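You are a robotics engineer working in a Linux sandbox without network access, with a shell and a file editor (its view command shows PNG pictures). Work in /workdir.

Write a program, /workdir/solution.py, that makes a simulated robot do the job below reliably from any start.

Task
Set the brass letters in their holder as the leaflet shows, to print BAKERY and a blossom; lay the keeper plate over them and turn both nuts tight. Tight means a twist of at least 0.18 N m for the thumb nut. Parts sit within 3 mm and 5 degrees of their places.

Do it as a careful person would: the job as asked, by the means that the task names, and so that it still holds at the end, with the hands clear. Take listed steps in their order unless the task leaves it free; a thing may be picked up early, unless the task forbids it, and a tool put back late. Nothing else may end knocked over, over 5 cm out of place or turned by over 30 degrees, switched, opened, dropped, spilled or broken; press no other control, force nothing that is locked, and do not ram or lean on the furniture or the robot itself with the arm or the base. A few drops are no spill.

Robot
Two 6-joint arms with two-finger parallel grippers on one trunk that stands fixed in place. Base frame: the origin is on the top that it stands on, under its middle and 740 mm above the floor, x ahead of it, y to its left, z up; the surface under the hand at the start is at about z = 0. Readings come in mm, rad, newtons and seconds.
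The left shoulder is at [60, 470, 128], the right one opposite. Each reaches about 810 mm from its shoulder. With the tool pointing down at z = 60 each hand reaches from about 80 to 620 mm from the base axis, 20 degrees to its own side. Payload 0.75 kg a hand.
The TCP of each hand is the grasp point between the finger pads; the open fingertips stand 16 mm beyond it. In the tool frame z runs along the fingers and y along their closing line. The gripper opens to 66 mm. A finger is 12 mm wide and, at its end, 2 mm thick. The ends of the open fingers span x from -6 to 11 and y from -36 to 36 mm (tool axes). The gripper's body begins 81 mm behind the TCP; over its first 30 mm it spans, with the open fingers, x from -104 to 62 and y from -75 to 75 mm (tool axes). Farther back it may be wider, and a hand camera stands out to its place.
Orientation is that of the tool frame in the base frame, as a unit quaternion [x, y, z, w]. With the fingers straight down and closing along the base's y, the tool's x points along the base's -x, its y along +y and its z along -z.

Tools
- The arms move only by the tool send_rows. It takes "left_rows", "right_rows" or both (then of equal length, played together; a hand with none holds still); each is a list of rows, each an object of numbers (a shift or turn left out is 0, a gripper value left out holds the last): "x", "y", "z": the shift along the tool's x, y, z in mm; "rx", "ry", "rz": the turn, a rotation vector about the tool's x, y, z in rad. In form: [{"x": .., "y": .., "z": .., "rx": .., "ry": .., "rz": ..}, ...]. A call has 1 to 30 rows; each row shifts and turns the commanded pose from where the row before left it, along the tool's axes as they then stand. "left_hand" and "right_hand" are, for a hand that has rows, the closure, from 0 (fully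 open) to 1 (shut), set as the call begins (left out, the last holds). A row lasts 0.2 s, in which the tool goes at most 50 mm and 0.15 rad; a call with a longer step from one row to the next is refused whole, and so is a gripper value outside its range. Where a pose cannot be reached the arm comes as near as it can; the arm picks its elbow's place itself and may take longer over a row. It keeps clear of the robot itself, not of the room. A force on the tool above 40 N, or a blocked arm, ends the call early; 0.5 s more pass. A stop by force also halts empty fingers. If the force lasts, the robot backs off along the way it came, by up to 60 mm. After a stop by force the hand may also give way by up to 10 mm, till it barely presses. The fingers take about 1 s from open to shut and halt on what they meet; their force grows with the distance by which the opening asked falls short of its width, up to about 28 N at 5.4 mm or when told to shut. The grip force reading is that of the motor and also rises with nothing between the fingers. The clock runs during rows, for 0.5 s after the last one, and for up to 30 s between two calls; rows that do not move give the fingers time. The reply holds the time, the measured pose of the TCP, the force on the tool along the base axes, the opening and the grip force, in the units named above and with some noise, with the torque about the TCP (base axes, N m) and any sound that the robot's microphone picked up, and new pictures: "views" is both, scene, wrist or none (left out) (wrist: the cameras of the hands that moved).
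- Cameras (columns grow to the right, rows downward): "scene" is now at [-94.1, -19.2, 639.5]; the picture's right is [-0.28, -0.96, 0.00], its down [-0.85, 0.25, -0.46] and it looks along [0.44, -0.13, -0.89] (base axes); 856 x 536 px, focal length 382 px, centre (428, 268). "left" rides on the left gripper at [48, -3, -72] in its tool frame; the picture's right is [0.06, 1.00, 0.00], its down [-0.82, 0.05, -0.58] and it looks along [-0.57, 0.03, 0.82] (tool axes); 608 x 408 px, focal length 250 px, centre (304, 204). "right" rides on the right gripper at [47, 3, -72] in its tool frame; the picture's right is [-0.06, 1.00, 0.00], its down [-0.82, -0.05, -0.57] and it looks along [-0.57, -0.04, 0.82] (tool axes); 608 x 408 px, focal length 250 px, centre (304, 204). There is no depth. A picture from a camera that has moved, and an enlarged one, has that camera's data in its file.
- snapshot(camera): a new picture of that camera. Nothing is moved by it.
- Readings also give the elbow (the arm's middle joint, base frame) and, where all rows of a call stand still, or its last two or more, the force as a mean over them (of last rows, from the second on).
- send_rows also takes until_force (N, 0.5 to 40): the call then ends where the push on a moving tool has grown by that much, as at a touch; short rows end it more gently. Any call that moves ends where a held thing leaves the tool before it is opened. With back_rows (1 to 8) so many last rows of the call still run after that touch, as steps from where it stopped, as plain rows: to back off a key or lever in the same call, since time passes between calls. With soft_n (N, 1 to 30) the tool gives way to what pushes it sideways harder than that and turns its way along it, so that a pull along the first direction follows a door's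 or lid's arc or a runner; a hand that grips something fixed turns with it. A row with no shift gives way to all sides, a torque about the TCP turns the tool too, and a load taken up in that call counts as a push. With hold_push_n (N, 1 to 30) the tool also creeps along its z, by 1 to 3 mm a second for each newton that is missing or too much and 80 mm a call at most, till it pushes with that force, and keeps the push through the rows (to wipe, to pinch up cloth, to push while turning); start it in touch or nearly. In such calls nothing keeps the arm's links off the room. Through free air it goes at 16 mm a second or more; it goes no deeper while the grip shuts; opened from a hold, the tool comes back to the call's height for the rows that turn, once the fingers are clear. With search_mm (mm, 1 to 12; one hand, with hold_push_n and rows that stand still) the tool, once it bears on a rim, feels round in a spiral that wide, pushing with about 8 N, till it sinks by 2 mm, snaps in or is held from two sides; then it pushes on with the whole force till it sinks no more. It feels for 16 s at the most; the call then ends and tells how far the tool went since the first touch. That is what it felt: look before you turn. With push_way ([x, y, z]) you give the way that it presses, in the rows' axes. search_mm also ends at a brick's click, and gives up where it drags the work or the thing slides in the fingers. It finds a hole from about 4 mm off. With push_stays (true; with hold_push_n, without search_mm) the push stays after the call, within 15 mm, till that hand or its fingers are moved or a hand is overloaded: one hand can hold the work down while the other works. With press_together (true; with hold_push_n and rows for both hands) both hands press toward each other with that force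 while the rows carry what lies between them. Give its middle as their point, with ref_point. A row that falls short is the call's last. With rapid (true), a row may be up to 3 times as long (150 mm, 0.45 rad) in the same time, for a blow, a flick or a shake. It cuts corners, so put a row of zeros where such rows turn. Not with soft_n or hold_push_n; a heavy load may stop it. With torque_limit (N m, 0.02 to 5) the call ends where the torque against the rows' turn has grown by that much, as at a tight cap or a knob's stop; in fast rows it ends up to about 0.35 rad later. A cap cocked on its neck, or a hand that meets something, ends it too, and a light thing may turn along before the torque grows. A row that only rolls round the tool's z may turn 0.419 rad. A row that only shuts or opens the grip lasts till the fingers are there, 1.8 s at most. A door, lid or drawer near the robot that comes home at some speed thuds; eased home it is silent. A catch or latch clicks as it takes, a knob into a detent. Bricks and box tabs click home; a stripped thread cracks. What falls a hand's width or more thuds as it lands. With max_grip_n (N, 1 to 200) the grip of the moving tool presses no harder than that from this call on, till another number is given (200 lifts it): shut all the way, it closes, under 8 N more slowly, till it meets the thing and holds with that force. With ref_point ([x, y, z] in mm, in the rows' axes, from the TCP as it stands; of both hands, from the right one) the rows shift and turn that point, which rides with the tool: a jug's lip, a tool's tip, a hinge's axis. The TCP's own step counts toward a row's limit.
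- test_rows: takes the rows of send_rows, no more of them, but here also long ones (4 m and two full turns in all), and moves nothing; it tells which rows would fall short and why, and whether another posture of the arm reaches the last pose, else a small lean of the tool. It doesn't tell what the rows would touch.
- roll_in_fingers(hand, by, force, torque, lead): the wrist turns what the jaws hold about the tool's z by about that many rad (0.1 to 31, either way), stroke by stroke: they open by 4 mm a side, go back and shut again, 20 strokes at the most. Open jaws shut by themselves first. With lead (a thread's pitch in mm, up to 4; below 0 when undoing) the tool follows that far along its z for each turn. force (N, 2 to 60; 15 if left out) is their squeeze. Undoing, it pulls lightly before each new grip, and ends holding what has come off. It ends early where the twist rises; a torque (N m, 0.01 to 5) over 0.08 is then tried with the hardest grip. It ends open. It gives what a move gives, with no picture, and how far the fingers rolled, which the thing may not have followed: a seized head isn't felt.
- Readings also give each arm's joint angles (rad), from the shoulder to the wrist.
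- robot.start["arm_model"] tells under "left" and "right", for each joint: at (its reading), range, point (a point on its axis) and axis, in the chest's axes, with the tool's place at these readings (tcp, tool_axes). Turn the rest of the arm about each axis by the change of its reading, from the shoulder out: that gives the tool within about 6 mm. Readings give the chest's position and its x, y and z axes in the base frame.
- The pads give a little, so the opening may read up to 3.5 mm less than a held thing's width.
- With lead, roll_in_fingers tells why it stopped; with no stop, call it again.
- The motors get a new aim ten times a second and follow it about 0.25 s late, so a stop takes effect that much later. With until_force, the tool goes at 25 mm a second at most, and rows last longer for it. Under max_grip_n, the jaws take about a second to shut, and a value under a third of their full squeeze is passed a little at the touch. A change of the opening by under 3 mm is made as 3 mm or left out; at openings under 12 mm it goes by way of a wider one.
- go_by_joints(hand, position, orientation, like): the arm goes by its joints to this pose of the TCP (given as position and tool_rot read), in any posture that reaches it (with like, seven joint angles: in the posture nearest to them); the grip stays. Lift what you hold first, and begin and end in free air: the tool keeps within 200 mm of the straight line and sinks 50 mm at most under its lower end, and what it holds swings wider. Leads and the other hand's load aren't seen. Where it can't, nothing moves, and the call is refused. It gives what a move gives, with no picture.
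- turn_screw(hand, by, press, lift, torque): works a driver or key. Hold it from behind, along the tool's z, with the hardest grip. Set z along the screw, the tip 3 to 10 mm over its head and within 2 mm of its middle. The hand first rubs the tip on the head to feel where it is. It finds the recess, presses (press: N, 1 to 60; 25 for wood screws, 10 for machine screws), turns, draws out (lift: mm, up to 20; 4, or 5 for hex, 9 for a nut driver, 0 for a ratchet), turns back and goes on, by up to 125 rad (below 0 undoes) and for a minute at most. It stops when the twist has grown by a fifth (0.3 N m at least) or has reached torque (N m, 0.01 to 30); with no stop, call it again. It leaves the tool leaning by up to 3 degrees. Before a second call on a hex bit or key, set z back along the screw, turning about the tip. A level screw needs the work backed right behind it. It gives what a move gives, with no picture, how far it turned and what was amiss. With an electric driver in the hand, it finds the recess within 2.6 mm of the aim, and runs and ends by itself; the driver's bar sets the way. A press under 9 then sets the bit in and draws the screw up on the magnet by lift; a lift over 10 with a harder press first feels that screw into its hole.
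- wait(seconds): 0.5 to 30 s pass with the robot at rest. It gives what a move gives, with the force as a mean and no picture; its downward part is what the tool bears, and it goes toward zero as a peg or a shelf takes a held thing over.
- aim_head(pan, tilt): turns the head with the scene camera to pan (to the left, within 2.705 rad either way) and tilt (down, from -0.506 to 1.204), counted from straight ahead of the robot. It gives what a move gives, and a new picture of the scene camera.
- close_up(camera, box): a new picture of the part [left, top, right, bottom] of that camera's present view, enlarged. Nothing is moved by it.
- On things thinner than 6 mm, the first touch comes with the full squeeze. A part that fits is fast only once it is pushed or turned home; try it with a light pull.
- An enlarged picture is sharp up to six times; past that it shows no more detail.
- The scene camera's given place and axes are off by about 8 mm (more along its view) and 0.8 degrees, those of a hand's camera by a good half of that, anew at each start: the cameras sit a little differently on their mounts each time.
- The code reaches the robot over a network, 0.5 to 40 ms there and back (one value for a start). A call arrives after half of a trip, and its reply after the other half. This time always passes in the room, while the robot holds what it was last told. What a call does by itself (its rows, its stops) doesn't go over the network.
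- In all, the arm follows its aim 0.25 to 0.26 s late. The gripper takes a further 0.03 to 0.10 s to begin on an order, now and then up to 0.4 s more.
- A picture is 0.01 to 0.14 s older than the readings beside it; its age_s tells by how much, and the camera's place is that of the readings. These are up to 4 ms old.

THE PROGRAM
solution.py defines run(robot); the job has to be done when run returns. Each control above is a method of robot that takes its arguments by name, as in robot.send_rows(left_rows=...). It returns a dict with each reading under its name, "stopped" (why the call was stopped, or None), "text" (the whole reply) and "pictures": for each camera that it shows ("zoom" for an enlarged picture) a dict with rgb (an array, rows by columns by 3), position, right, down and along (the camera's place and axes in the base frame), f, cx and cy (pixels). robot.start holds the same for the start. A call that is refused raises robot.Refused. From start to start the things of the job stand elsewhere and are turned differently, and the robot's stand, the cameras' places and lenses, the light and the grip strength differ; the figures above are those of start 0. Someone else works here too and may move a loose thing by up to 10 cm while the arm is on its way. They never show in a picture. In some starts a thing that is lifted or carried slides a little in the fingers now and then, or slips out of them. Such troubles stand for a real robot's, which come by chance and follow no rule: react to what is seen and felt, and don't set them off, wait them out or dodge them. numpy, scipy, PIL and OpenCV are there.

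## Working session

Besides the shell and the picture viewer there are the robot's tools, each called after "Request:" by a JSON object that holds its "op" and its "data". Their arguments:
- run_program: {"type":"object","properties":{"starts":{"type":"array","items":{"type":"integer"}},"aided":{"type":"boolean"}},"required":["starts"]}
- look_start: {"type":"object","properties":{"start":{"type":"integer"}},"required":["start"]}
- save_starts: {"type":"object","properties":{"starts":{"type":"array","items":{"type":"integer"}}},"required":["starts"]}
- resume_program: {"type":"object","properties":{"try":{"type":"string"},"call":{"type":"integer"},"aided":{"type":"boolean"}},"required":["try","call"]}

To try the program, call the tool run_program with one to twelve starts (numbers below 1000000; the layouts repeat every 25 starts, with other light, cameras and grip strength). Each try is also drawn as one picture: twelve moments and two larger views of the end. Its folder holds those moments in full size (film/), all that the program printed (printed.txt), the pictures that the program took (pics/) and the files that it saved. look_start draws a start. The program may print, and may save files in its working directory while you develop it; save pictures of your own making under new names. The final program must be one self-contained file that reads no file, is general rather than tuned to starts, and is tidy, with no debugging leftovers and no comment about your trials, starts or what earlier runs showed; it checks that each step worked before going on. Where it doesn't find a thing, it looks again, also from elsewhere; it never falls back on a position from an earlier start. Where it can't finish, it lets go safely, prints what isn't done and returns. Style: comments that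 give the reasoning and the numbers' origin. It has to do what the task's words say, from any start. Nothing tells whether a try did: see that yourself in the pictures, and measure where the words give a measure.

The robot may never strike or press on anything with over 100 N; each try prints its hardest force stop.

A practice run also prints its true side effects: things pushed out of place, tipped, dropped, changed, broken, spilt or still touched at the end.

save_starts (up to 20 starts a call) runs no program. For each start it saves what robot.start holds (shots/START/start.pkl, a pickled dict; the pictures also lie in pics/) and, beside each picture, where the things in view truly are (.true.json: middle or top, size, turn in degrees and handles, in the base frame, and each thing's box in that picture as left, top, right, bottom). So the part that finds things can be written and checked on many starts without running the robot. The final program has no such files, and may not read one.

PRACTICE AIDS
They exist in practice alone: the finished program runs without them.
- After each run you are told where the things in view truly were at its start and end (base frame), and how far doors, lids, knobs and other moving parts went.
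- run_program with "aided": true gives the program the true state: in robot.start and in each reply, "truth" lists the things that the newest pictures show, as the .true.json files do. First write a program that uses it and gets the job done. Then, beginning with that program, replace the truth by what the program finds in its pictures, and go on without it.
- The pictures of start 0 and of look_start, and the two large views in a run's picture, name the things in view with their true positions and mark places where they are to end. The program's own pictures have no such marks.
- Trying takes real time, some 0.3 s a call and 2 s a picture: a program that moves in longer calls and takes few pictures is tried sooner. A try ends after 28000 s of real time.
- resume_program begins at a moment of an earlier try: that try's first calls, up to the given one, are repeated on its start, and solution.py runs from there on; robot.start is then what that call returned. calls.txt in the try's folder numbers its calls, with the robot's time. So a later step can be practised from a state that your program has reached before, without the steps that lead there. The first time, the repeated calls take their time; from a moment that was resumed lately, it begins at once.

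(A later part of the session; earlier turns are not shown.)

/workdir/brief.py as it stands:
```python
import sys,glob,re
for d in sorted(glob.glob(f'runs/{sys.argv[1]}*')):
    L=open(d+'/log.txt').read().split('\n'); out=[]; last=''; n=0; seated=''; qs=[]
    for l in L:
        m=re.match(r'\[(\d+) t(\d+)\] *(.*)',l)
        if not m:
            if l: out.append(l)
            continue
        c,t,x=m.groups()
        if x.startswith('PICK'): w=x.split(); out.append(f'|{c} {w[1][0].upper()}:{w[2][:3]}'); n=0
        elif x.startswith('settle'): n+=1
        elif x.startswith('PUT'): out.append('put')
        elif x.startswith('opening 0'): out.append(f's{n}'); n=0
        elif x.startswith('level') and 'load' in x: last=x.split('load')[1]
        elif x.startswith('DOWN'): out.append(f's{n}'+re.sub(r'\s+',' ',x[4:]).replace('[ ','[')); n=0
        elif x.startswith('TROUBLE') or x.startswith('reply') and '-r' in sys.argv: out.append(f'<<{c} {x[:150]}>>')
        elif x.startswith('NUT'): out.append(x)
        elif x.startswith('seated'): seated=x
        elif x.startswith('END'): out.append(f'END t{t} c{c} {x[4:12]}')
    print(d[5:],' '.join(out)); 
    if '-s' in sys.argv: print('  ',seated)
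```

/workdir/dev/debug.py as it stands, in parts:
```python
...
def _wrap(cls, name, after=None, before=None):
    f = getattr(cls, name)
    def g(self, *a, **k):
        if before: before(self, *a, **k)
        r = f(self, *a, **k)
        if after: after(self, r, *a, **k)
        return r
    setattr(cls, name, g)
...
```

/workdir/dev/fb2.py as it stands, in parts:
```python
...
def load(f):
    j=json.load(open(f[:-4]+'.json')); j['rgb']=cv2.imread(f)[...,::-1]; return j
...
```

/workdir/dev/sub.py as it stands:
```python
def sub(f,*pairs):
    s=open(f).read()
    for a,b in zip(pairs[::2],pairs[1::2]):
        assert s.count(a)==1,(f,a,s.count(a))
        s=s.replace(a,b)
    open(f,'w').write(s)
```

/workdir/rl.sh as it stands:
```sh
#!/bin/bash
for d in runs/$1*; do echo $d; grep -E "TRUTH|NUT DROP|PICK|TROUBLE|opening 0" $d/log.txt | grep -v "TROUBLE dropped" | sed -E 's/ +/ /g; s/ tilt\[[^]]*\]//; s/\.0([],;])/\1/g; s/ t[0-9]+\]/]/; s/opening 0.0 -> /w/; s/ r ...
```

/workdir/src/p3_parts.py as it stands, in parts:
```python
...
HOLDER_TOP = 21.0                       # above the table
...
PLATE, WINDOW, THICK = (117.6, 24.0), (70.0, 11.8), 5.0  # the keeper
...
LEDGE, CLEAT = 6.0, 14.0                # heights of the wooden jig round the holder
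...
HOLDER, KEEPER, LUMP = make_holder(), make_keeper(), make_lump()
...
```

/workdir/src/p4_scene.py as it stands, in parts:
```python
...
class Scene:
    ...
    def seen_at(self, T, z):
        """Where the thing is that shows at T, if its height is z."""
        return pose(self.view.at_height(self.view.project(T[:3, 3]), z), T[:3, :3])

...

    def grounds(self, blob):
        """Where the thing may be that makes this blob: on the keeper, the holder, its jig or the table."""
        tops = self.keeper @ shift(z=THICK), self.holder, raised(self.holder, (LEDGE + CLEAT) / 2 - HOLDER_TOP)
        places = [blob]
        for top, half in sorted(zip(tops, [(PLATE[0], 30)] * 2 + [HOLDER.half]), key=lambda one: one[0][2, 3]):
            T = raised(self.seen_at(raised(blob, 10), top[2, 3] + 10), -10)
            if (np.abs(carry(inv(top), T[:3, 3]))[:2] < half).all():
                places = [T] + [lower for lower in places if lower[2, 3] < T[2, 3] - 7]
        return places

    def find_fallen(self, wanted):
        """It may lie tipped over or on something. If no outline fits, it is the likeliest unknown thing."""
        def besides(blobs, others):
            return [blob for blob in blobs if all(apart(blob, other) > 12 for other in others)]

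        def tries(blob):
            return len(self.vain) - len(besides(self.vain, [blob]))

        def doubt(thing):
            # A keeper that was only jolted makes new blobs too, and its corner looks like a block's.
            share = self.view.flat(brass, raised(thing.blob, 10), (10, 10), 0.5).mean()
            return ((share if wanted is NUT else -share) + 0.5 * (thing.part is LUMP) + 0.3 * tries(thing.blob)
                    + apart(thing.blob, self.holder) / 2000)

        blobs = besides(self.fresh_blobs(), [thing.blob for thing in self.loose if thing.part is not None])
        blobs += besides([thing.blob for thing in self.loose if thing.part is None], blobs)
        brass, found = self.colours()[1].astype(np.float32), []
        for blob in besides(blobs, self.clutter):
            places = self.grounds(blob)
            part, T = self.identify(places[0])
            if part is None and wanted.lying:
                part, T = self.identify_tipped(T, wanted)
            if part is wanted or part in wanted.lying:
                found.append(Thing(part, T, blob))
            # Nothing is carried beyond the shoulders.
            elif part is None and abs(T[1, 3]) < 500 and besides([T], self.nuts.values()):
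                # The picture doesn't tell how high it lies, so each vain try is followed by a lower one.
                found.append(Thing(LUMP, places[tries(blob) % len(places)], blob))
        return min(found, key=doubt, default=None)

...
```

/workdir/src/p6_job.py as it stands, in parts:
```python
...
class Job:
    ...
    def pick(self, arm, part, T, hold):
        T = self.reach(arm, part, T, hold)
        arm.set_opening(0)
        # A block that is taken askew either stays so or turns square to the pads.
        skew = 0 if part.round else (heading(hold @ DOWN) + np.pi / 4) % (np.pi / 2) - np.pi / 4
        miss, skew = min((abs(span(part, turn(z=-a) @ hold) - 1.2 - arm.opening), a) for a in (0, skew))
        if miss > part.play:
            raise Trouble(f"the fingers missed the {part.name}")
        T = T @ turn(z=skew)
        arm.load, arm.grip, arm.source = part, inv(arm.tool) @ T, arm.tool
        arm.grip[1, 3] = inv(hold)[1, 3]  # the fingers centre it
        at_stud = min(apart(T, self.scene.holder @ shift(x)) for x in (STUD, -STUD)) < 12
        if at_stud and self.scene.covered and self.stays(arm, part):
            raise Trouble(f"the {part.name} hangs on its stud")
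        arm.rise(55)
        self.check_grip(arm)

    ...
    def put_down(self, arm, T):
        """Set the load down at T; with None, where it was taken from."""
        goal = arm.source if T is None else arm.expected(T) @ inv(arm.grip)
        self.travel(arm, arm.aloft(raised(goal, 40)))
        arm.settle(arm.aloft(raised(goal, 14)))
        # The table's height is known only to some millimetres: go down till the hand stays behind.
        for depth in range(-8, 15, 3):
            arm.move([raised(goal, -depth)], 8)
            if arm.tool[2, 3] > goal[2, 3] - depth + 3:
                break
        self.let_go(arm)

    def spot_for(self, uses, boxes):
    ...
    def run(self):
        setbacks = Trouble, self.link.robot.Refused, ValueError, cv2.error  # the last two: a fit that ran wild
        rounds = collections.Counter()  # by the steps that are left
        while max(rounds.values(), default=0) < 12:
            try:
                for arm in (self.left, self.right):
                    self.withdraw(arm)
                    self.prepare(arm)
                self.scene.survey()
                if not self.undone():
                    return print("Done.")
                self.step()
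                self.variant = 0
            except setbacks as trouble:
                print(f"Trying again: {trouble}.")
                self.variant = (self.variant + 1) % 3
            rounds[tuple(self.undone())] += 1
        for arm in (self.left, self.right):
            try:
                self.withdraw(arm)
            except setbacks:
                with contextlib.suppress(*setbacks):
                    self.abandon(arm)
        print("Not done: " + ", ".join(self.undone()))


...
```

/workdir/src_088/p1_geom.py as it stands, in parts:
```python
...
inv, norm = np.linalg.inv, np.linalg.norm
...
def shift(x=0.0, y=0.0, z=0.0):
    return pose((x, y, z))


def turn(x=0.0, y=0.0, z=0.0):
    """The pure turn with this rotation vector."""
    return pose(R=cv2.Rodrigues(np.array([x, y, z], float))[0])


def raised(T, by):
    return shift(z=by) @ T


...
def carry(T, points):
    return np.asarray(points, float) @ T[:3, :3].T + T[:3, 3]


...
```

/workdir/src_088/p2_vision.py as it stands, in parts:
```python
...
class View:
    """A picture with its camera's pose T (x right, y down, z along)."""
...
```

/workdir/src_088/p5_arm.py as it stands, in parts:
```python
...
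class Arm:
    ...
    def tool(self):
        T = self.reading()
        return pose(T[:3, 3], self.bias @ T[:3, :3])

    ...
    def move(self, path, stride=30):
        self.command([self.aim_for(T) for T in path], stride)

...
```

```bash
cd /workdir
for s in 185 190 192 196; do grep -E "TRUTH \[|NUT DROP|END" runs/092_start$s/log.txt | sed -E 's/ +/ /g; s/\.0([],;])/\1/g; s/ t[0-9]+\]/]/' | awk '{k=$0; sub(/^\[[0-9]+\]/,"",k); if (k!=p) print; p=k}' | cut -c1-100 | grep -A1 -E "DROP|END" | grep -v '^--' | paste - - ; echo; done; for s in 188 189; do grep -E "recovered|END" runs/092_start$s/log.txt | awk '{printf "%s ", $0}' | sed 's/TRUTH recovered after//g'; echo; done; grep -B12 "49 N" runs/092_start192/log.txt | cut -c1-170 | head -30
```

```text
[94] NUT DROP stud A in holder [-93.7 -8.9]	[99] TRUTH [154, -33, 33] y-133.0 t0
[119] NUT DROP near A in holder [ 53.1 -24.5]	[124] TRUTH [64, -171, 10] y154.0 t90
[173] NUT DROP stud A in holder [110.3 -11.4]	[178] TRUTH [165, -292, 12] y132.0 t180
[300] NUT DROP end A in holder [116.8 -1.5]	[305] TRUTH [130, -272, 10] y90.0 t90
[355] NUT DROP far A in holder [29.7 28.9]	[360] TRUTH [235, -129, 13] y-34.0 t103
[465] NUT DROP near A in holder [-76.7 -32.2]	[470] TRUTH [77, -46, 22] y4.0 t180
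[1182] END cpu 1012.700027737	

[67] NUT DROP near B in holder [ 76.3 -32.2]	[72] TRUTH [56, -135, 14] y-92.0 t119
[247] NUT DROP near B in holder [-18.9 -31. ]	[252] TRUTH [25, -48, 13] y142.0 t103
[789] END cpu 878.295105872	

[94] NUT DROP far A in holder [44.1 28.3]	[99] TRUTH [227, -171, 15] y-18.0 t97
[295] NUT DROP near A in holder [ -2.3 -25.7]	[300] TRUTH [65, -131, 13] y-80.0 t164
[490] NUT DROP far A in holder [31. 26.7]	[495] TRUTH [180, -140, 33] y-80.0 t0
[527] NUT DROP near A in holder [-94.6 -30. ]	[532] TRUTH [59, -45, 13] y-68.0 t103
[662] NUT DROP near A in holder [-42.9 -31. ]	[667] TRUTH [15, -74, 13] y-29.0 t103
[819] NUT DROP near A in holder [-63.7 -26.5]	[824] TRUTH [47, -45, 12] y-96.0 t0
[1367] END cpu 1682.986687634	

[122] NUT DROP near A in holder [-85.9 -24.9]	[127] TRUTH [28, -32, 12] y-22.0 t0
[1406] END cpu 838.597556992	

[297 t500]  3 rounds [424 t773]  3 rounds [457 t846]  1 rounds [921 t1972]  10 rounds [1034 t2155]  3 rounds [1090 t2265]  2 rounds [1090 t2265] END cpu 1209.285927124 
[487 t850]  4 rounds [681 t1212]  5 rounds [796 t1461]  3 rounds [884 t1631]  3 rounds [948 t1752]  2 rounds [1001 t1840]  2 rounds [1001 t1840] END cpu 625.805091411 
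[163 t284]  opening 0.0 -> 22.4 f29.8
[164 t285]  move right [ 230.9 -175.    71.1] err [ -3.8  -6.1 -11.7] r[-1.6  0.7  0. ] F[ 1.1  0.  -3.3]
[164 t285]   grip [ -2.8  -0.  -17.8] r[-0.2  0.  -0.4] w22.4
[164 t285] PUT right [  75. -210.    0.] h-0.0 tilt[0. 0.]
[166 t296]  move right [  81.2 -211.3   56.1] err [ 0.1 -1.8 -0.3] r[ 0.  -0.2  0.3] F[0.8 0.  0.7]
[167 t298]  settle right [  81.2 -211.3   30.1] err [-0.1 -0.2 -0.4] r[-0.1 -0.  -0.1] lead [-0.9 -1.4 -1.2] F[0.7 0.4 1.2]
[168 t298]  move right [  81.2 -211.3   24.1] err [ 0.   0.1 -0.4] r[-0.2 -0.   0. ] F[0.1 0.7 0.6]
[169 t299]  move right [  81.2 -211.3   21.1] err [ 0.   0.3 -0.3] r[-0.1 -0.   0. ] F[1.  0.9 1.3]
[170 t300]  move right [  81.2 -211.3   18.1] err [ 0.1  0.7 -0.2] r[-0.2 -0.   0. ] F[-0.3  1.6  1.8]
[171 t301]  move right [  81.2 -211.3   15.1] err [-0.3  0.5  1.9] r[-0.1 -0.   0. ] F[0.4 0.5 8.8]
[172 t301]  move right [  81.2 -211.3   12.1] err [-0.5  1.7  2.9] r[ 0.2 -0.   0.2] F[-0.4 -1.7 12.8]
[173 t302]  move right [  81.2 -211.3    9.1] err [-0.5  2.1  5.7] r[ 0.4 -0.1  0.2] F[-1.1 -5.6 27.6]
[174 t303]   reply send_rows {'right_hand': 0.4484848484848485} | right joints allow a turn about the tool's z of: [4.712, -1.396] stops so far: 1, the hardest at 49 N st
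[174 t303] TROUBLE the right arm stopped in row 1 (right hand): the force on the tool passed its limit at 49 N (the readings are from after the stop)
```

```bash
cd /workdir && ./rl.sh 092_start185 | tail -48 | head -22; ./rl.sh 092_start192 | tail -42 | head -30; grep -c noreach runs/092_start192/log.txt;  grep noreach runs/092_start192/log.txt | tail -3 | cut -c1-220
```

```text
[452] PICK right A [ 243.8 -105.1 -0. ] h90.4 hold [-4.3 0. 26.5]
[460] w20.2 f32.7
[462] TRUTH recovered after 3 rounds
[465] NUT DROP near A in holder [-76.7 -32.2]
[470] TRUTH [77, -46, 22] y4.0 t180
[528] PICK right fallen part [268.1 -48.8 19. ] h180.0 hold [ 2.5 0. 20. ]
[534] w0.0 f25.8
[534] TROUBLE the fingers missed the fallen part
[539] TRUTH [77, -46, 22] y4.0 t180
[589] PICK right fallen part [ 273.1 -172.2 19. ] h180.0 hold [ 2.5 0. 20. ]
[595] w0.0 f25.6
[595] TROUBLE the fingers missed the fallen part
[600] TRUTH [77, -46, 22] y4.0 t180
[660] PICK right fallen part [ 281. -108.7 19. ] h-90.0 hold [-1.5 0. 20. ]
[666] w0.0 f24.0
[666] TROUBLE the fingers missed the fallen part
[671] TRUTH [77, -46, 22] y4.0 t180
[731] PICK right fallen part [ 280.5 -148.8 19. ] h-90.0 hold [-1.5 0. 20. ]
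[737] w0.0 f24.0
[737] TROUBLE the fingers missed the fallen part
[742] TRUTH [77, -46, 22] y4.0 t180
[796] PICK right fallen part [281. -50.8 0. ] h135.0 hold [ 2.5 0. 38. ]
[805] PICK right A [ 242. -284.3 -0. ] h-90.1 hold [-4.3 0. 26.5]
[815] w20.4 f29.7
[817] TRUTH recovered after 4 rounds
[819] NUT DROP near A in holder [-63.7 -26.5]
[824] TRUTH [47, -45, 12] y-96.0 t0
[827] TROUBLE no hand can get at the A
[828] TRUTH [47, -45, 12] y-96.0 t0
[831] TROUBLE no hand can get at the A
[832] TRUTH [47, -45, 12] y-96.0 t0
[838] PICK right fallen part [ 51. -46. 0.] h135.0 hold [-12.1 0. 19.4] r[ -0. -14.3 -0. ]
[844] w0.0 f22.7
[844] TROUBLE the fingers missed the fallen part
[849] TRUTH [45, -31, 12] y-107.0 t0
[908] PICK right fallen part [ 50.8 -33.3 0. ] h150.0 hold [-15.4 0. 35.9] r[ -0. -28.6 -0. ]
[915] w0.0 f21.4
[915] TROUBLE the fingers missed the fallen part
[921] TRUTH [45, -31, 12] y-107.0 t0
[983] PICK right fallen part [ 249.2 -169.1 19. ] h180.0 hold [ 2.5 0. 20. ]
[989] w0.0 f23.2
[989] TROUBLE the fingers missed the fallen part
[994] TRUTH [45, -31, 12] y-107.0 t0
[1053] PICK right fallen part [ 255.7 -135.2 19. ] h-90.0 hold [-1.5 0. 20. ]
[1059] w0.0 f20.8
[1059] TROUBLE the fingers missed the fallen part
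[1064] TRUTH [45, -31, 12] y-107.0 t0
[1081] TROUBLE no hand can get at the A
[1082] TRUTH [45, -31, 12] y-107.0 t0
[1137] PICK right fallen part [ 278.7 -168.3 19. ] h-90.0 hold [-1.5 0. 20. ]
[1144] w0.0 f20.7
[1144] TROUBLE the fingers missed the fallen part
0
```

```bash
cd /workdir && ./rl.sh 092_start188 | awk -F'[][]' '$2>=455 && $2<=925' | grep -v " w[0-9]" | cut -c1-105; grep "seek fallen" runs/092_start188/log.txt | awk -F'[][ ]' '$2>=455 && $2<=925' | cut -c1-100
```

```text
[457] TRUTH recovered after 1 rounds
[459] NUT DROP near E in holder [107.8 -23.8]
[464] TRUTH [26, -204, 12] y-125.0 t180
[483] PICK right E [ 25.5 -204.5 -0. ] h-35.6 hold [-0.2 0. 22.6] r[-0. 14.3 0. ]
[515] TRUTH [184, -223, 12] y-90.0 t180
[555] PICK right E [ 183.6 -223.5 0. ] h-0.3 hold [ 0. 4.3 21. ] r[ -0. 0. -90.]
[559] TROUBLE the E is not where it was
[561] TRUTH [184, -223, 12] y-90.0 t180
[597] PICK right E [ 183.6 -223.5 0. ] h-0.2 hold [-0. -4.3 21. ] r[-0. -0. 90.]
[603] TROUBLE the E is not where it was
[605] TRUTH [184, -223, 12] y-90.0 t180
[639] PICK right fallen part [ 186.3 -225.8 0. ] h-150.0 hold [-1.5 0. 20. ]
[660] TRUTH [205, -262, 9] y1.0 t90
[696] PICK right E [ 208. -262.2 -0. ] h0.5 hold [ 3.9 0. 23. ] r[-0. 28.6 0. ]
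[701] TROUBLE the E is not where it was
[704] TRUTH [205, -262, 9] y1.0 t90
[736] PICK right E [ 208. -262.2 -0. ] h0.5 hold [ 3.9 0. 23. ] r[-0. 28.6 0. ]
[741] TROUBLE the E is not where it was
[744] TRUTH [205, -262, 9] y1.0 t90
[782] PICK right fallen part [ 204.2 -262.8 0. ] h-90.0 hold [-1.5 0. 20. ]
[800] TRUTH [226, -254, 9] y6.0 t90
[842] PICK right E [ 228.9 -254.5 -0. ] h-0.3 hold [ 0. 4.3 21. ] r[ -0. 0. -90.]
[865] TRUTH [196, -240, 9] y179.0 t90
[883] PICK right E [ 193.9 -240.9 -0. ] h178.8 hold [11.4 -0. 18.9] r[ 44.5 -0. 174.4]
[906] TRUTH [187, -259, 12] y-1.0 t0
[910] PICK right E [ 187.6 -259.4 -0. ] h-0.7 hold [-4.3 0. 26.5]
[921] TRUTH recovered after 10 rounds
[923] NUT DROP far E in holder [-8.5 31.2]
[480 t862] NUT seek fallen E E tipped 1.33 [  25.5 -204.5   -0. ] h-35.6 tilt[-0. -0.]
[548 t963] NUT seek fallen E E tipped 1.33 [ 183.6 -223.5    0. ] h-0.3 tilt[ 0. -0.]
[594 t1088] NUT seek fallen E E tipped 1.33 [ 183.6 -223.5    0. ] h-0.2 tilt[ 0. -0.]
[636 t1210] NUT seek fallen E E tipped 1.33 [ 183.5 -223.5    0. ] h-0.2 tilt[ 0. -0.]
[693 t1351] NUT seek fallen E E tipped 1.57 [ 208.  -262.2   -0. ] h0.5 tilt[-0.  0.]
[733 t1473] NUT seek fallen E E tipped 1.57 [ 208.  -262.2   -0. ] h0.5 tilt[-0.  0.]
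[779 t1584] NUT seek fallen E E tipped 1.57 [ 207.9 -262.2   -0. ] h1.1 tilt[-0.  0.]
[835 t1724] NUT seek fallen E E tipped 1.57 [ 228.9 -254.5   -0. ] h-0.3 tilt[-0.  0.]
[878 t1871] NUT seek fallen E E tipped 1.57 [ 193.9 -240.9   -0. ] h178.8 tilt[-0. -0.]
```

```bash
cd /workdir && python - <<'E'
import sys; sys.path.insert(0,'dev')
from sub import sub
s=open('src/p4_scene.py').read()
a=s.index('    def grounds(self'); b=s.index('    def find_fallen(self')
s=s[:a]+'''    def grounds(self, blob):
        """Where the thing may be that makes this blob, highest first: on keeper, holder, jig or table."""
        jig, plate = raised(self.holder, (LEDGE + CLEAT) / 2 - HOLDER_TOP), (PLATE[0], 30)
        places = [blob]
        for top, half in ((jig, HOLDER.half), (self.holder, plate), (self.keeper @ shift(z=THICK), plate)):
            T = raised(self.seen_at(raised(blob, 10), top[2, 3] + 10), -10)
            if (np.abs(carry(inv(top), T[:3, 3]))[:2] < half).all():
                # One grasp covers heights that differ by less than 7 mm.
                places = [T] + [other for other in places if other[2, 3] < T[2, 3] - 7]
        return places

'''+s[b:]
open('src/p4_scene.py','w').write(s)
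sub('src/p6_job.py',
'''            if arm.tool[2, 3] > goal[2, 3] - depth + 3:
                break
''','''            if arm.tool[2, 3] > goal[2, 3] - depth + 3:
                arm.move([raised(goal, 3 - depth)], 8)  # ease the push before the fingers open
                break
''',
'''        while max(rounds.values(), default=0) < 12:
''','''        while max(rounds.values(), default=0) < 18:  # righting a fallen block can take ten
''',
'''        at_stud = min(''','''        # A nut that fell on a stud may have run into its thread, and would then lift the holder.
        at_stud = min(''')
import base64, json
D='runs/089_start194/pics/402_scene'
open('/tmp/early.py','w').write(f'''
import base64
_P=dict({json.load(open(D+'.json'))}, rgb=cv2.imdecode(np.frombuffer(base64.b64decode("{base64.b64encode(open(D+'.png','rb').read()).decode()}"),np.uint8),1)[...,::-1].copy())
def _early(s, r, *a):
    if not s.firsts:
        v=View(_P); s.firsts[(7,True,0)]=(v.log, v.T @ s.correction); s.rest=shift(275.5,-214,14)@turn(z=np.radians(-93))
_wrap(Scene,"look",_early)
''')
E
./build.sh dev /tmp/early.py
```

```text
1743 lines
```

Request:
{"op": "resume_program", "data": {"try": "089_start194", "call": 393}}

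```text
start 194: the program ran to its end; ended at 2414 s after 1222 calls; force stops 0; side effects: none; picture: runs/093_start194/film.png
truly, at the start (base frame, mm): letter b block middle [253.0, -48.0, 12.0], turned -100.0 degrees; letter a block middle [204.0, -274.0, 12.0], turned 168.0 degrees; letter k block middle [189.0, 154.0, 12.0], turned 7.0 degrees; letter e block middle [53.0, -123.0, 12.0], turned -92.0 degrees; letter r block middle [1.0, -123.0, 12.0], turned -20.0 degrees; letter y block middle [23.0, 145.0, 12.0], turned -156.0 degrees; blossom block middle [422.0, -348.0, 12.0], turned 50.0 degrees; keeper plate middle [276.0, -214.0, 17.0], turned -93.0 degrees; thumb nut middle [185.0, 233.0, 5.0], turned 121.0 degrees; thumb nut middle [218.0, -396.0, 5.0], turned -154.0 degrees; keeper rest middle [276.0, -214.0, 7.0], turned -93.0 degrees; leaflet middle [509.0, -45.0, 133.0], turned -91.0 degrees; gold foil reel middle [560.0, -440.0, 50.0], turned 90.0 degrees; type holder middle [160.0, -110.0, 20.0], turned -90.0 degrees; letter p block middle [70.0, 80.0, 12.0], turned -86.0 degrees; letter f block middle [80.0, -380.0, 12.0], turned -85.0 degrees
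truly, at the end (base frame, mm): letter b block middle [159.0, -171.0, 26.0], turned -90.0 degrees; letter a block middle [159.0, -152.0, 26.0], turned -90.0 degrees; letter k block middle [159.0, -131.0, 26.0], turned -90.0 degrees; letter e block middle [159.0, -112.0, 26.0], turned -90.0 degrees; letter r block middle [159.0, -93.0, 26.0], turned -90.0 degrees; letter y block middle [159.0, -73.0, 26.0], turned -90.0 degrees; blossom block middle [159.0, -54.0, 26.0], turned -89.0 degrees; keeper plate middle [160.0, -111.0, 24.0], turned -90.0 degrees; thumb nut middle [159.0, -8.0, 32.0], turned -166.0 degrees; thumb nut middle [159.0, -213.0, 32.0], turned 78.0 degrees; cake slice blank right side middle [218.0, 642.0, 1.0], turned to -0.0 degrees (shut 90.0, open 0.0); letter f block middle [80.0, -380.0, 12.0], turned -85.0 degrees; cake slice blank right ear middle [109.0, 610.0, 1.0], turned to -0.0 degrees (shut 107.0, open 0.0); silver foil reel middle [540.0, -520.0, 30.0], turned 90.0 degrees; cake slice blank middle [208.0, 700.0, 1.0], turned -90.0 degrees; keeper rest middle [275.0, -214.0, 7.0], turned -93.0 degrees
truly, parts that move: cake slice blank right side turns from 90 (shut) to 0 (open) degrees: -0 at the start, -0 to -0 on the way, -0 at the end; cake slice blank right ear turns from 107 (shut) to 0 (open) degrees: -0 at the start, -0 to -0 on the way, -0 at the end
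Trying again: the right arm stopped in row 4 (right hand): the held thing left the tool.
Trying again: the right arm stopped in row 4 (right hand): the held thing left the tool.
Trying again: the nut is not where it was.
Trying again: the nut is not where it was.
Trying again: the nut is not where it was.
Trying again: the nut is not where it was.
Trying again: the right arm stopped in row 7 (right hand): the held thing left the tool.
Trying again: the nut is not where it was.
Trying again: the nut didn't catch its thread.
Done.
```

```bash
cd /workdir; python brief.py 093 | cut -c1-1200
```

```text
093_start194 |19 R:nut s2 <<28 TROUBLE the right arm stopped in row 4 (right hand): the held thing left the tool>> |37 R:nut s2 NUT tip [103.3   0.   13.1] NUT catch False NUT catch False NUT catch False NUT catch False NUT catch False NUT catch False put |132 R:nut s3 <<143 TROUBLE the right arm stopped in row 4 (right hand): the held thing left the tool>> |153 R:nut s3 NUT tip [102.9  -0.4  13.1] NUT catch False NUT catch False NUT catch False NUT catch False NUT catch False NUT catch False put |259 R:nut <<263 TROUBLE the nut is not where it was>> |269 R:nut s2 NUT tip [102.7   0.   13.1] NUT catch False NUT catch False NUT catch False NUT catch False NUT catch False NUT catch False put |370 R:nut <<374 TROUBLE the nut is not where it was>> |381 R:nut s2 NUT tip [103.   -0.2  13.1] NUT catch False NUT catch False NUT catch False NUT catch False NUT catch False NUT catch False put |484 R:nut <<488 TROUBLE the nut is not where it was>> |495 R:nut s2 NUT tip [102.6  -0.1  13.1] NUT catch False NUT catch False NUT catch False NUT catch False NUT catch False NUT catch False put |599 R:nut s2 put |621 R:nut <<625 TROUBLE the nut is not where it was>> NUT seek fallen nut nut tipped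 1.5
```

```bash
cd /workdir && python brief.py 093 | sed 's/NUT catch False/F/g; s/TROUBLE//g' | cut -c560-1700; grep -E "loose|seek" runs/093_start194/log.txt | head -4 | cut -c1-200; awk -F'[][ ]' '$2>=246 && $2<=264' runs/093_start194/log.txt | cut -c1-175
```

```text
s not where it was>> |495 R:nut s2 NUT tip [102.6  -0.1  13.1] F F F F F F put |599 R:nut s2 put |621 R:nut <<625  the nut is not where it was>> NUT seek fallen nut nut tipped 1.57 [  58.3 -241.5   -0. ] h-177.0 tilt[-0. -0.] |639 R:nut s3 put <<653  the right arm stopped in row 7 (right hand): the held thing left the tool>> |662 R:nut s2 NUT tip [103.1  -0.2  13.1] F F F F F F put |765 R:nut <<769  the nut is not where it was>> |776 R:nut s3 NUT tip [102.2  -0.6  13.1] F F F F F F put |883 R:nut s2 put |905 R:nut s2 put <<925  the nut didn't catch its thread>> |932 R:nut s2 NUT tip [102.8   0.   13.1] NUT catch True s5 s0 s0 s0 s0 s0 s0 s2 NUT tw0.29+ |1030 L:nut s2 put |1060 R:nut s2 NUT tip [-103.1    0.3   13.1] NUT catch True s10 s0 s2 s0 s2 s2 s0 s2 NUT tw0.29+ s2 s2 NUT tw0.29+ END t2412 c1222 cpu 122.
[18 t650]    loose ?:-21,-600,-0 ?:-69,-586,-0 nut:288,-539,1 F:80,-381,-85 ?:-73,-344,-0 P:70,80,-86 nut:185,233,0
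[36 t686]    loose ?:-21,-600,-0 ?:-69,-586,-0 nut:303,-534,1 F:80,-381,-85 ?:-73,-344,-0 P:70,80,-86 nut:185,233,0
[152 t840]    loose ?:-21,-600,-0 ?:-69,-586,-0 F:80,-381,-85 ?:-73,-344,-0 nut:80,-236,0 P:70,80,-86 nut:185,233,0
[268 t986]    loose ?:-21,-600,-0 ?:-69,-586,-0 F:80,-381,-85 ?:-73,-344,-0 nut:66,-243,-1 P:70,80,-86 nut:185,233,0
[247 t959]  move right [  72.4 -254.5   67.7] err [ 0.7 -0.2  0.5] r[-0.2 -0.5  0.3] F[0.  1.3 1.9]
[248 t961]  settle right [  72.4 -254.5   41.7] err [ 0.7 -0.1 -0.5] r[-0.3 -0.   0. ] lead [-3.5 -0.5 -2.2] F[ 0.2 -0.3  1.2]
[249 t962]  move right [  72.4 -254.5   35.7] err [-0.   0.5  0.6] r[ 0.5 -0.1  0.3] F[0.2 0.2 1.4]
[250 t963]  move right [  72.4 -254.5   32.7] err [-0.1  0.2  0.6] r[ 0.3 -0.1  0.3] F[0.5 0.9 1.9]
[251 t963]  move right [  72.4 -254.5   29.7] err [-0.3 -0.2  0.7] r[ 0.5 -0.1  0.3] F[0.7 0.6 1.8]
[252 t964]  move right [  72.4 -254.5   26.7] err [-0.1  0.4  0.6] r[ 0.5 -0.1  0.3] F[0.6 0.8 2. ]
[253 t965]  move right [  72.4 -254.5   23.7] err [-0.   0.5  0.7] r[ 0.5 -0.1  0.3] F[0.4 0.7 2. ]
[254 t966]  move right [  72.4 -254.5   20.7] err [-0.2  0.6  0.4] r[ 0.5 -0.1  0.3] F[1.1 0.8 2. ]
[255 t966]  move right [  72.4 -254.5   17.7] err [-0.1  0.9  2.4] r[ 0.5 -0.1  0.2] F[-0.1 -2.3 11.8]
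[256 t967]  move right [  72.4 -254.5   14.7] err [-0.2  1.   4.5] r[ 0.5 -0.1  0.2] F[ 0.7 -5.8 20.4]
[257 t968]  move right [  72.4 -254.5   17.7] err [-0.2  1.   1.5] r[ 0.5 -0.1  0.2] F[ 1.4 -1.2 12.9]
[258 t970]  opening 38.1 -> 38.1 f0.1
[259 t971]  move right [  72.  -254.2   62.8] err [-1.1 -6.9 -6.8] r[-0.8 -0.1  0.4] F[ 1.6 -0.9 -4. ]
[259 t971] PICK right nut [  75. -270.    0.] h-0.0 tilt[0. 0.] hold [ 7.8  0.  20.9] r[-0. 43.  0.]
[260 t974]  move right [  82.8 -270.    72.2] err [-1.4 -0.5  0.5] r[ 0.2 -0.5  1. ] F[-0.5  1.5  1.4]
[261 t975]  opening 40.0 -> 41.1 f0.1
[262 t977]  settle right [  82.8 -270.    67.2] err [-0.2  0.4 -0.1] r[ 0.1 -0.3  0.4] lead [-3.3 -0.9 -2.1] F[ 1.5 -0.8  1.8]
[263 t977]   fit75 sight q0.19 d [-1.1  0.3 -1.2] r[-0.3 -0.4 -0. ]
[263 t977] TROUBLE the nut is not where it was
[264 t985]  move right [ 270. -470.  220.] err [-5.3 -0.9 -6.2] r[0.4 1.  1.2] F[-3.8  0.  -3.2]
```

```bash
cd /workdir && ls && cat build.sh && wc -l src/*.py && diff -rq src src_088
```

```text
b.sh
brief.py
build.sh
dev
inj.sh
k.sh
mont.py
ov.py
pics
rim.sh
rl.sh
runs
shots
solution.py
src
src_022
src_029
src_035
src_041
src_050
src_055
src_056
src_075
src_079
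src_082
src_088
start0
tab.py
#!/bin/bash
# ./build.sh [dev]
cd /workdir
python3 - "$@" <<'PY'
import glob,sys
parts=[open(f).read().strip('\n') for f in sorted(glob.glob('src/p*.py'))]
s=parts[0]+'\n\n'+'\n\n\n'.join(parts[1:])+'\n'
for a in sys.argv[1:]: s+=open('dev/debug.py' if a=='dev' else a).read()
open('solution.py','w').write(s)
compile(s,'solution.py','exec'); print(len(s.split('\n')),'lines')
PY
    7 src/p0_head.py
   82 src/p1_geom.py
  171 src/p2_vision.py
  180 src/p3_parts.py
  310 src/p4_scene.py
  300 src/p5_arm.py
  596 src/p6_job.py
 1646 total
Files src/p3_parts.py and src_088/p3_parts.py differ
Files src/p4_scene.py and src_088/p4_scene.py differ
Files src/p6_job.py and src_088/p6_job.py differ
```

```bash
cd /workdir && cat src/p0_head.py src/p1*.py
```

```text
"""Set BAKERY and a blossom in the type holder, lay the keeper on, tighten both nuts.

Between steps both hands are parked and the head camera surveys the table. The
next step is chosen from what it sees, so a part that was moved or lost is simply
fetched again. The arms' readings are millimetres and degrees off, so all fine
work is aimed with the hand's camera, which sees fingers, load and goal at once.
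"""
import collections
import contextlib
import itertools

import cv2
import numpy as np
from scipy.spatial.transform import Rotation

# ---------------------------------------------------------------------------
# Poses: 4 x 4 matrices, lengths in mm, angles in rad
# ---------------------------------------------------------------------------

inv, norm = np.linalg.inv, np.linalg.norm
UP = np.array([0.0, 0.0, 1.0])


def pose(p=(0, 0, 0), R=np.eye(3)):
    T = np.eye(4)
    T[:3, :3], T[:3, 3] = R, p
    return T


def shift(x=0.0, y=0.0, z=0.0):
    return pose((x, y, z))


def turn(x=0.0, y=0.0, z=0.0):
    """The pure turn with this rotation vector."""
    return pose(R=cv2.Rodrigues(np.array([x, y, z], float))[0])


def raised(T, by):
    return shift(z=by) @ T


def nudge(step):
    return shift(*step[:3]) @ turn(*step[3:])


def rotvec(T):
    return Rotation.from_matrix(np.array(T[:3, :3])).as_rotvec()


def carry(T, points):
    return np.asarray(points, float) @ T[:3, :3].T + T[:3, 3]


def heading(T):
    """The turn about the vertical, read off the y axis, which a lean leaves level."""
    return np.arctan2(-T[0, 1], T[1, 1])


def tilt(T):
    return np.arccos(np.clip(T[2, 2], -1, 1))


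def wrap(angle):
    return (angle + np.pi) % (2 * np.pi) - np.pi


def blend(A, B, s):
    """The pose at the fraction s of the way from A to B."""
    T = A @ turn(*rotvec(inv(A) @ B) * s)
    T[:3, 3] += (B - A)[:3, 3] * s
    return T


def apart(A, B):
    """The level distance between two poses."""
    return norm((A - B)[:2, 3])


def oblong(a, b, z=0.0):
    """Corners of a rectangle with these half sides, clockwise from above."""
    return np.array([(-a, -b, z), (-a, b, z), (a, b, z), (a, -b, z)], float)


def oval(a, b, z=0.0, n=16):
    t = -np.arange(n) * 2 * np.pi / n
    return np.stack([a * np.cos(t), b * np.sin(t), np.full(n, z)], 1)
```

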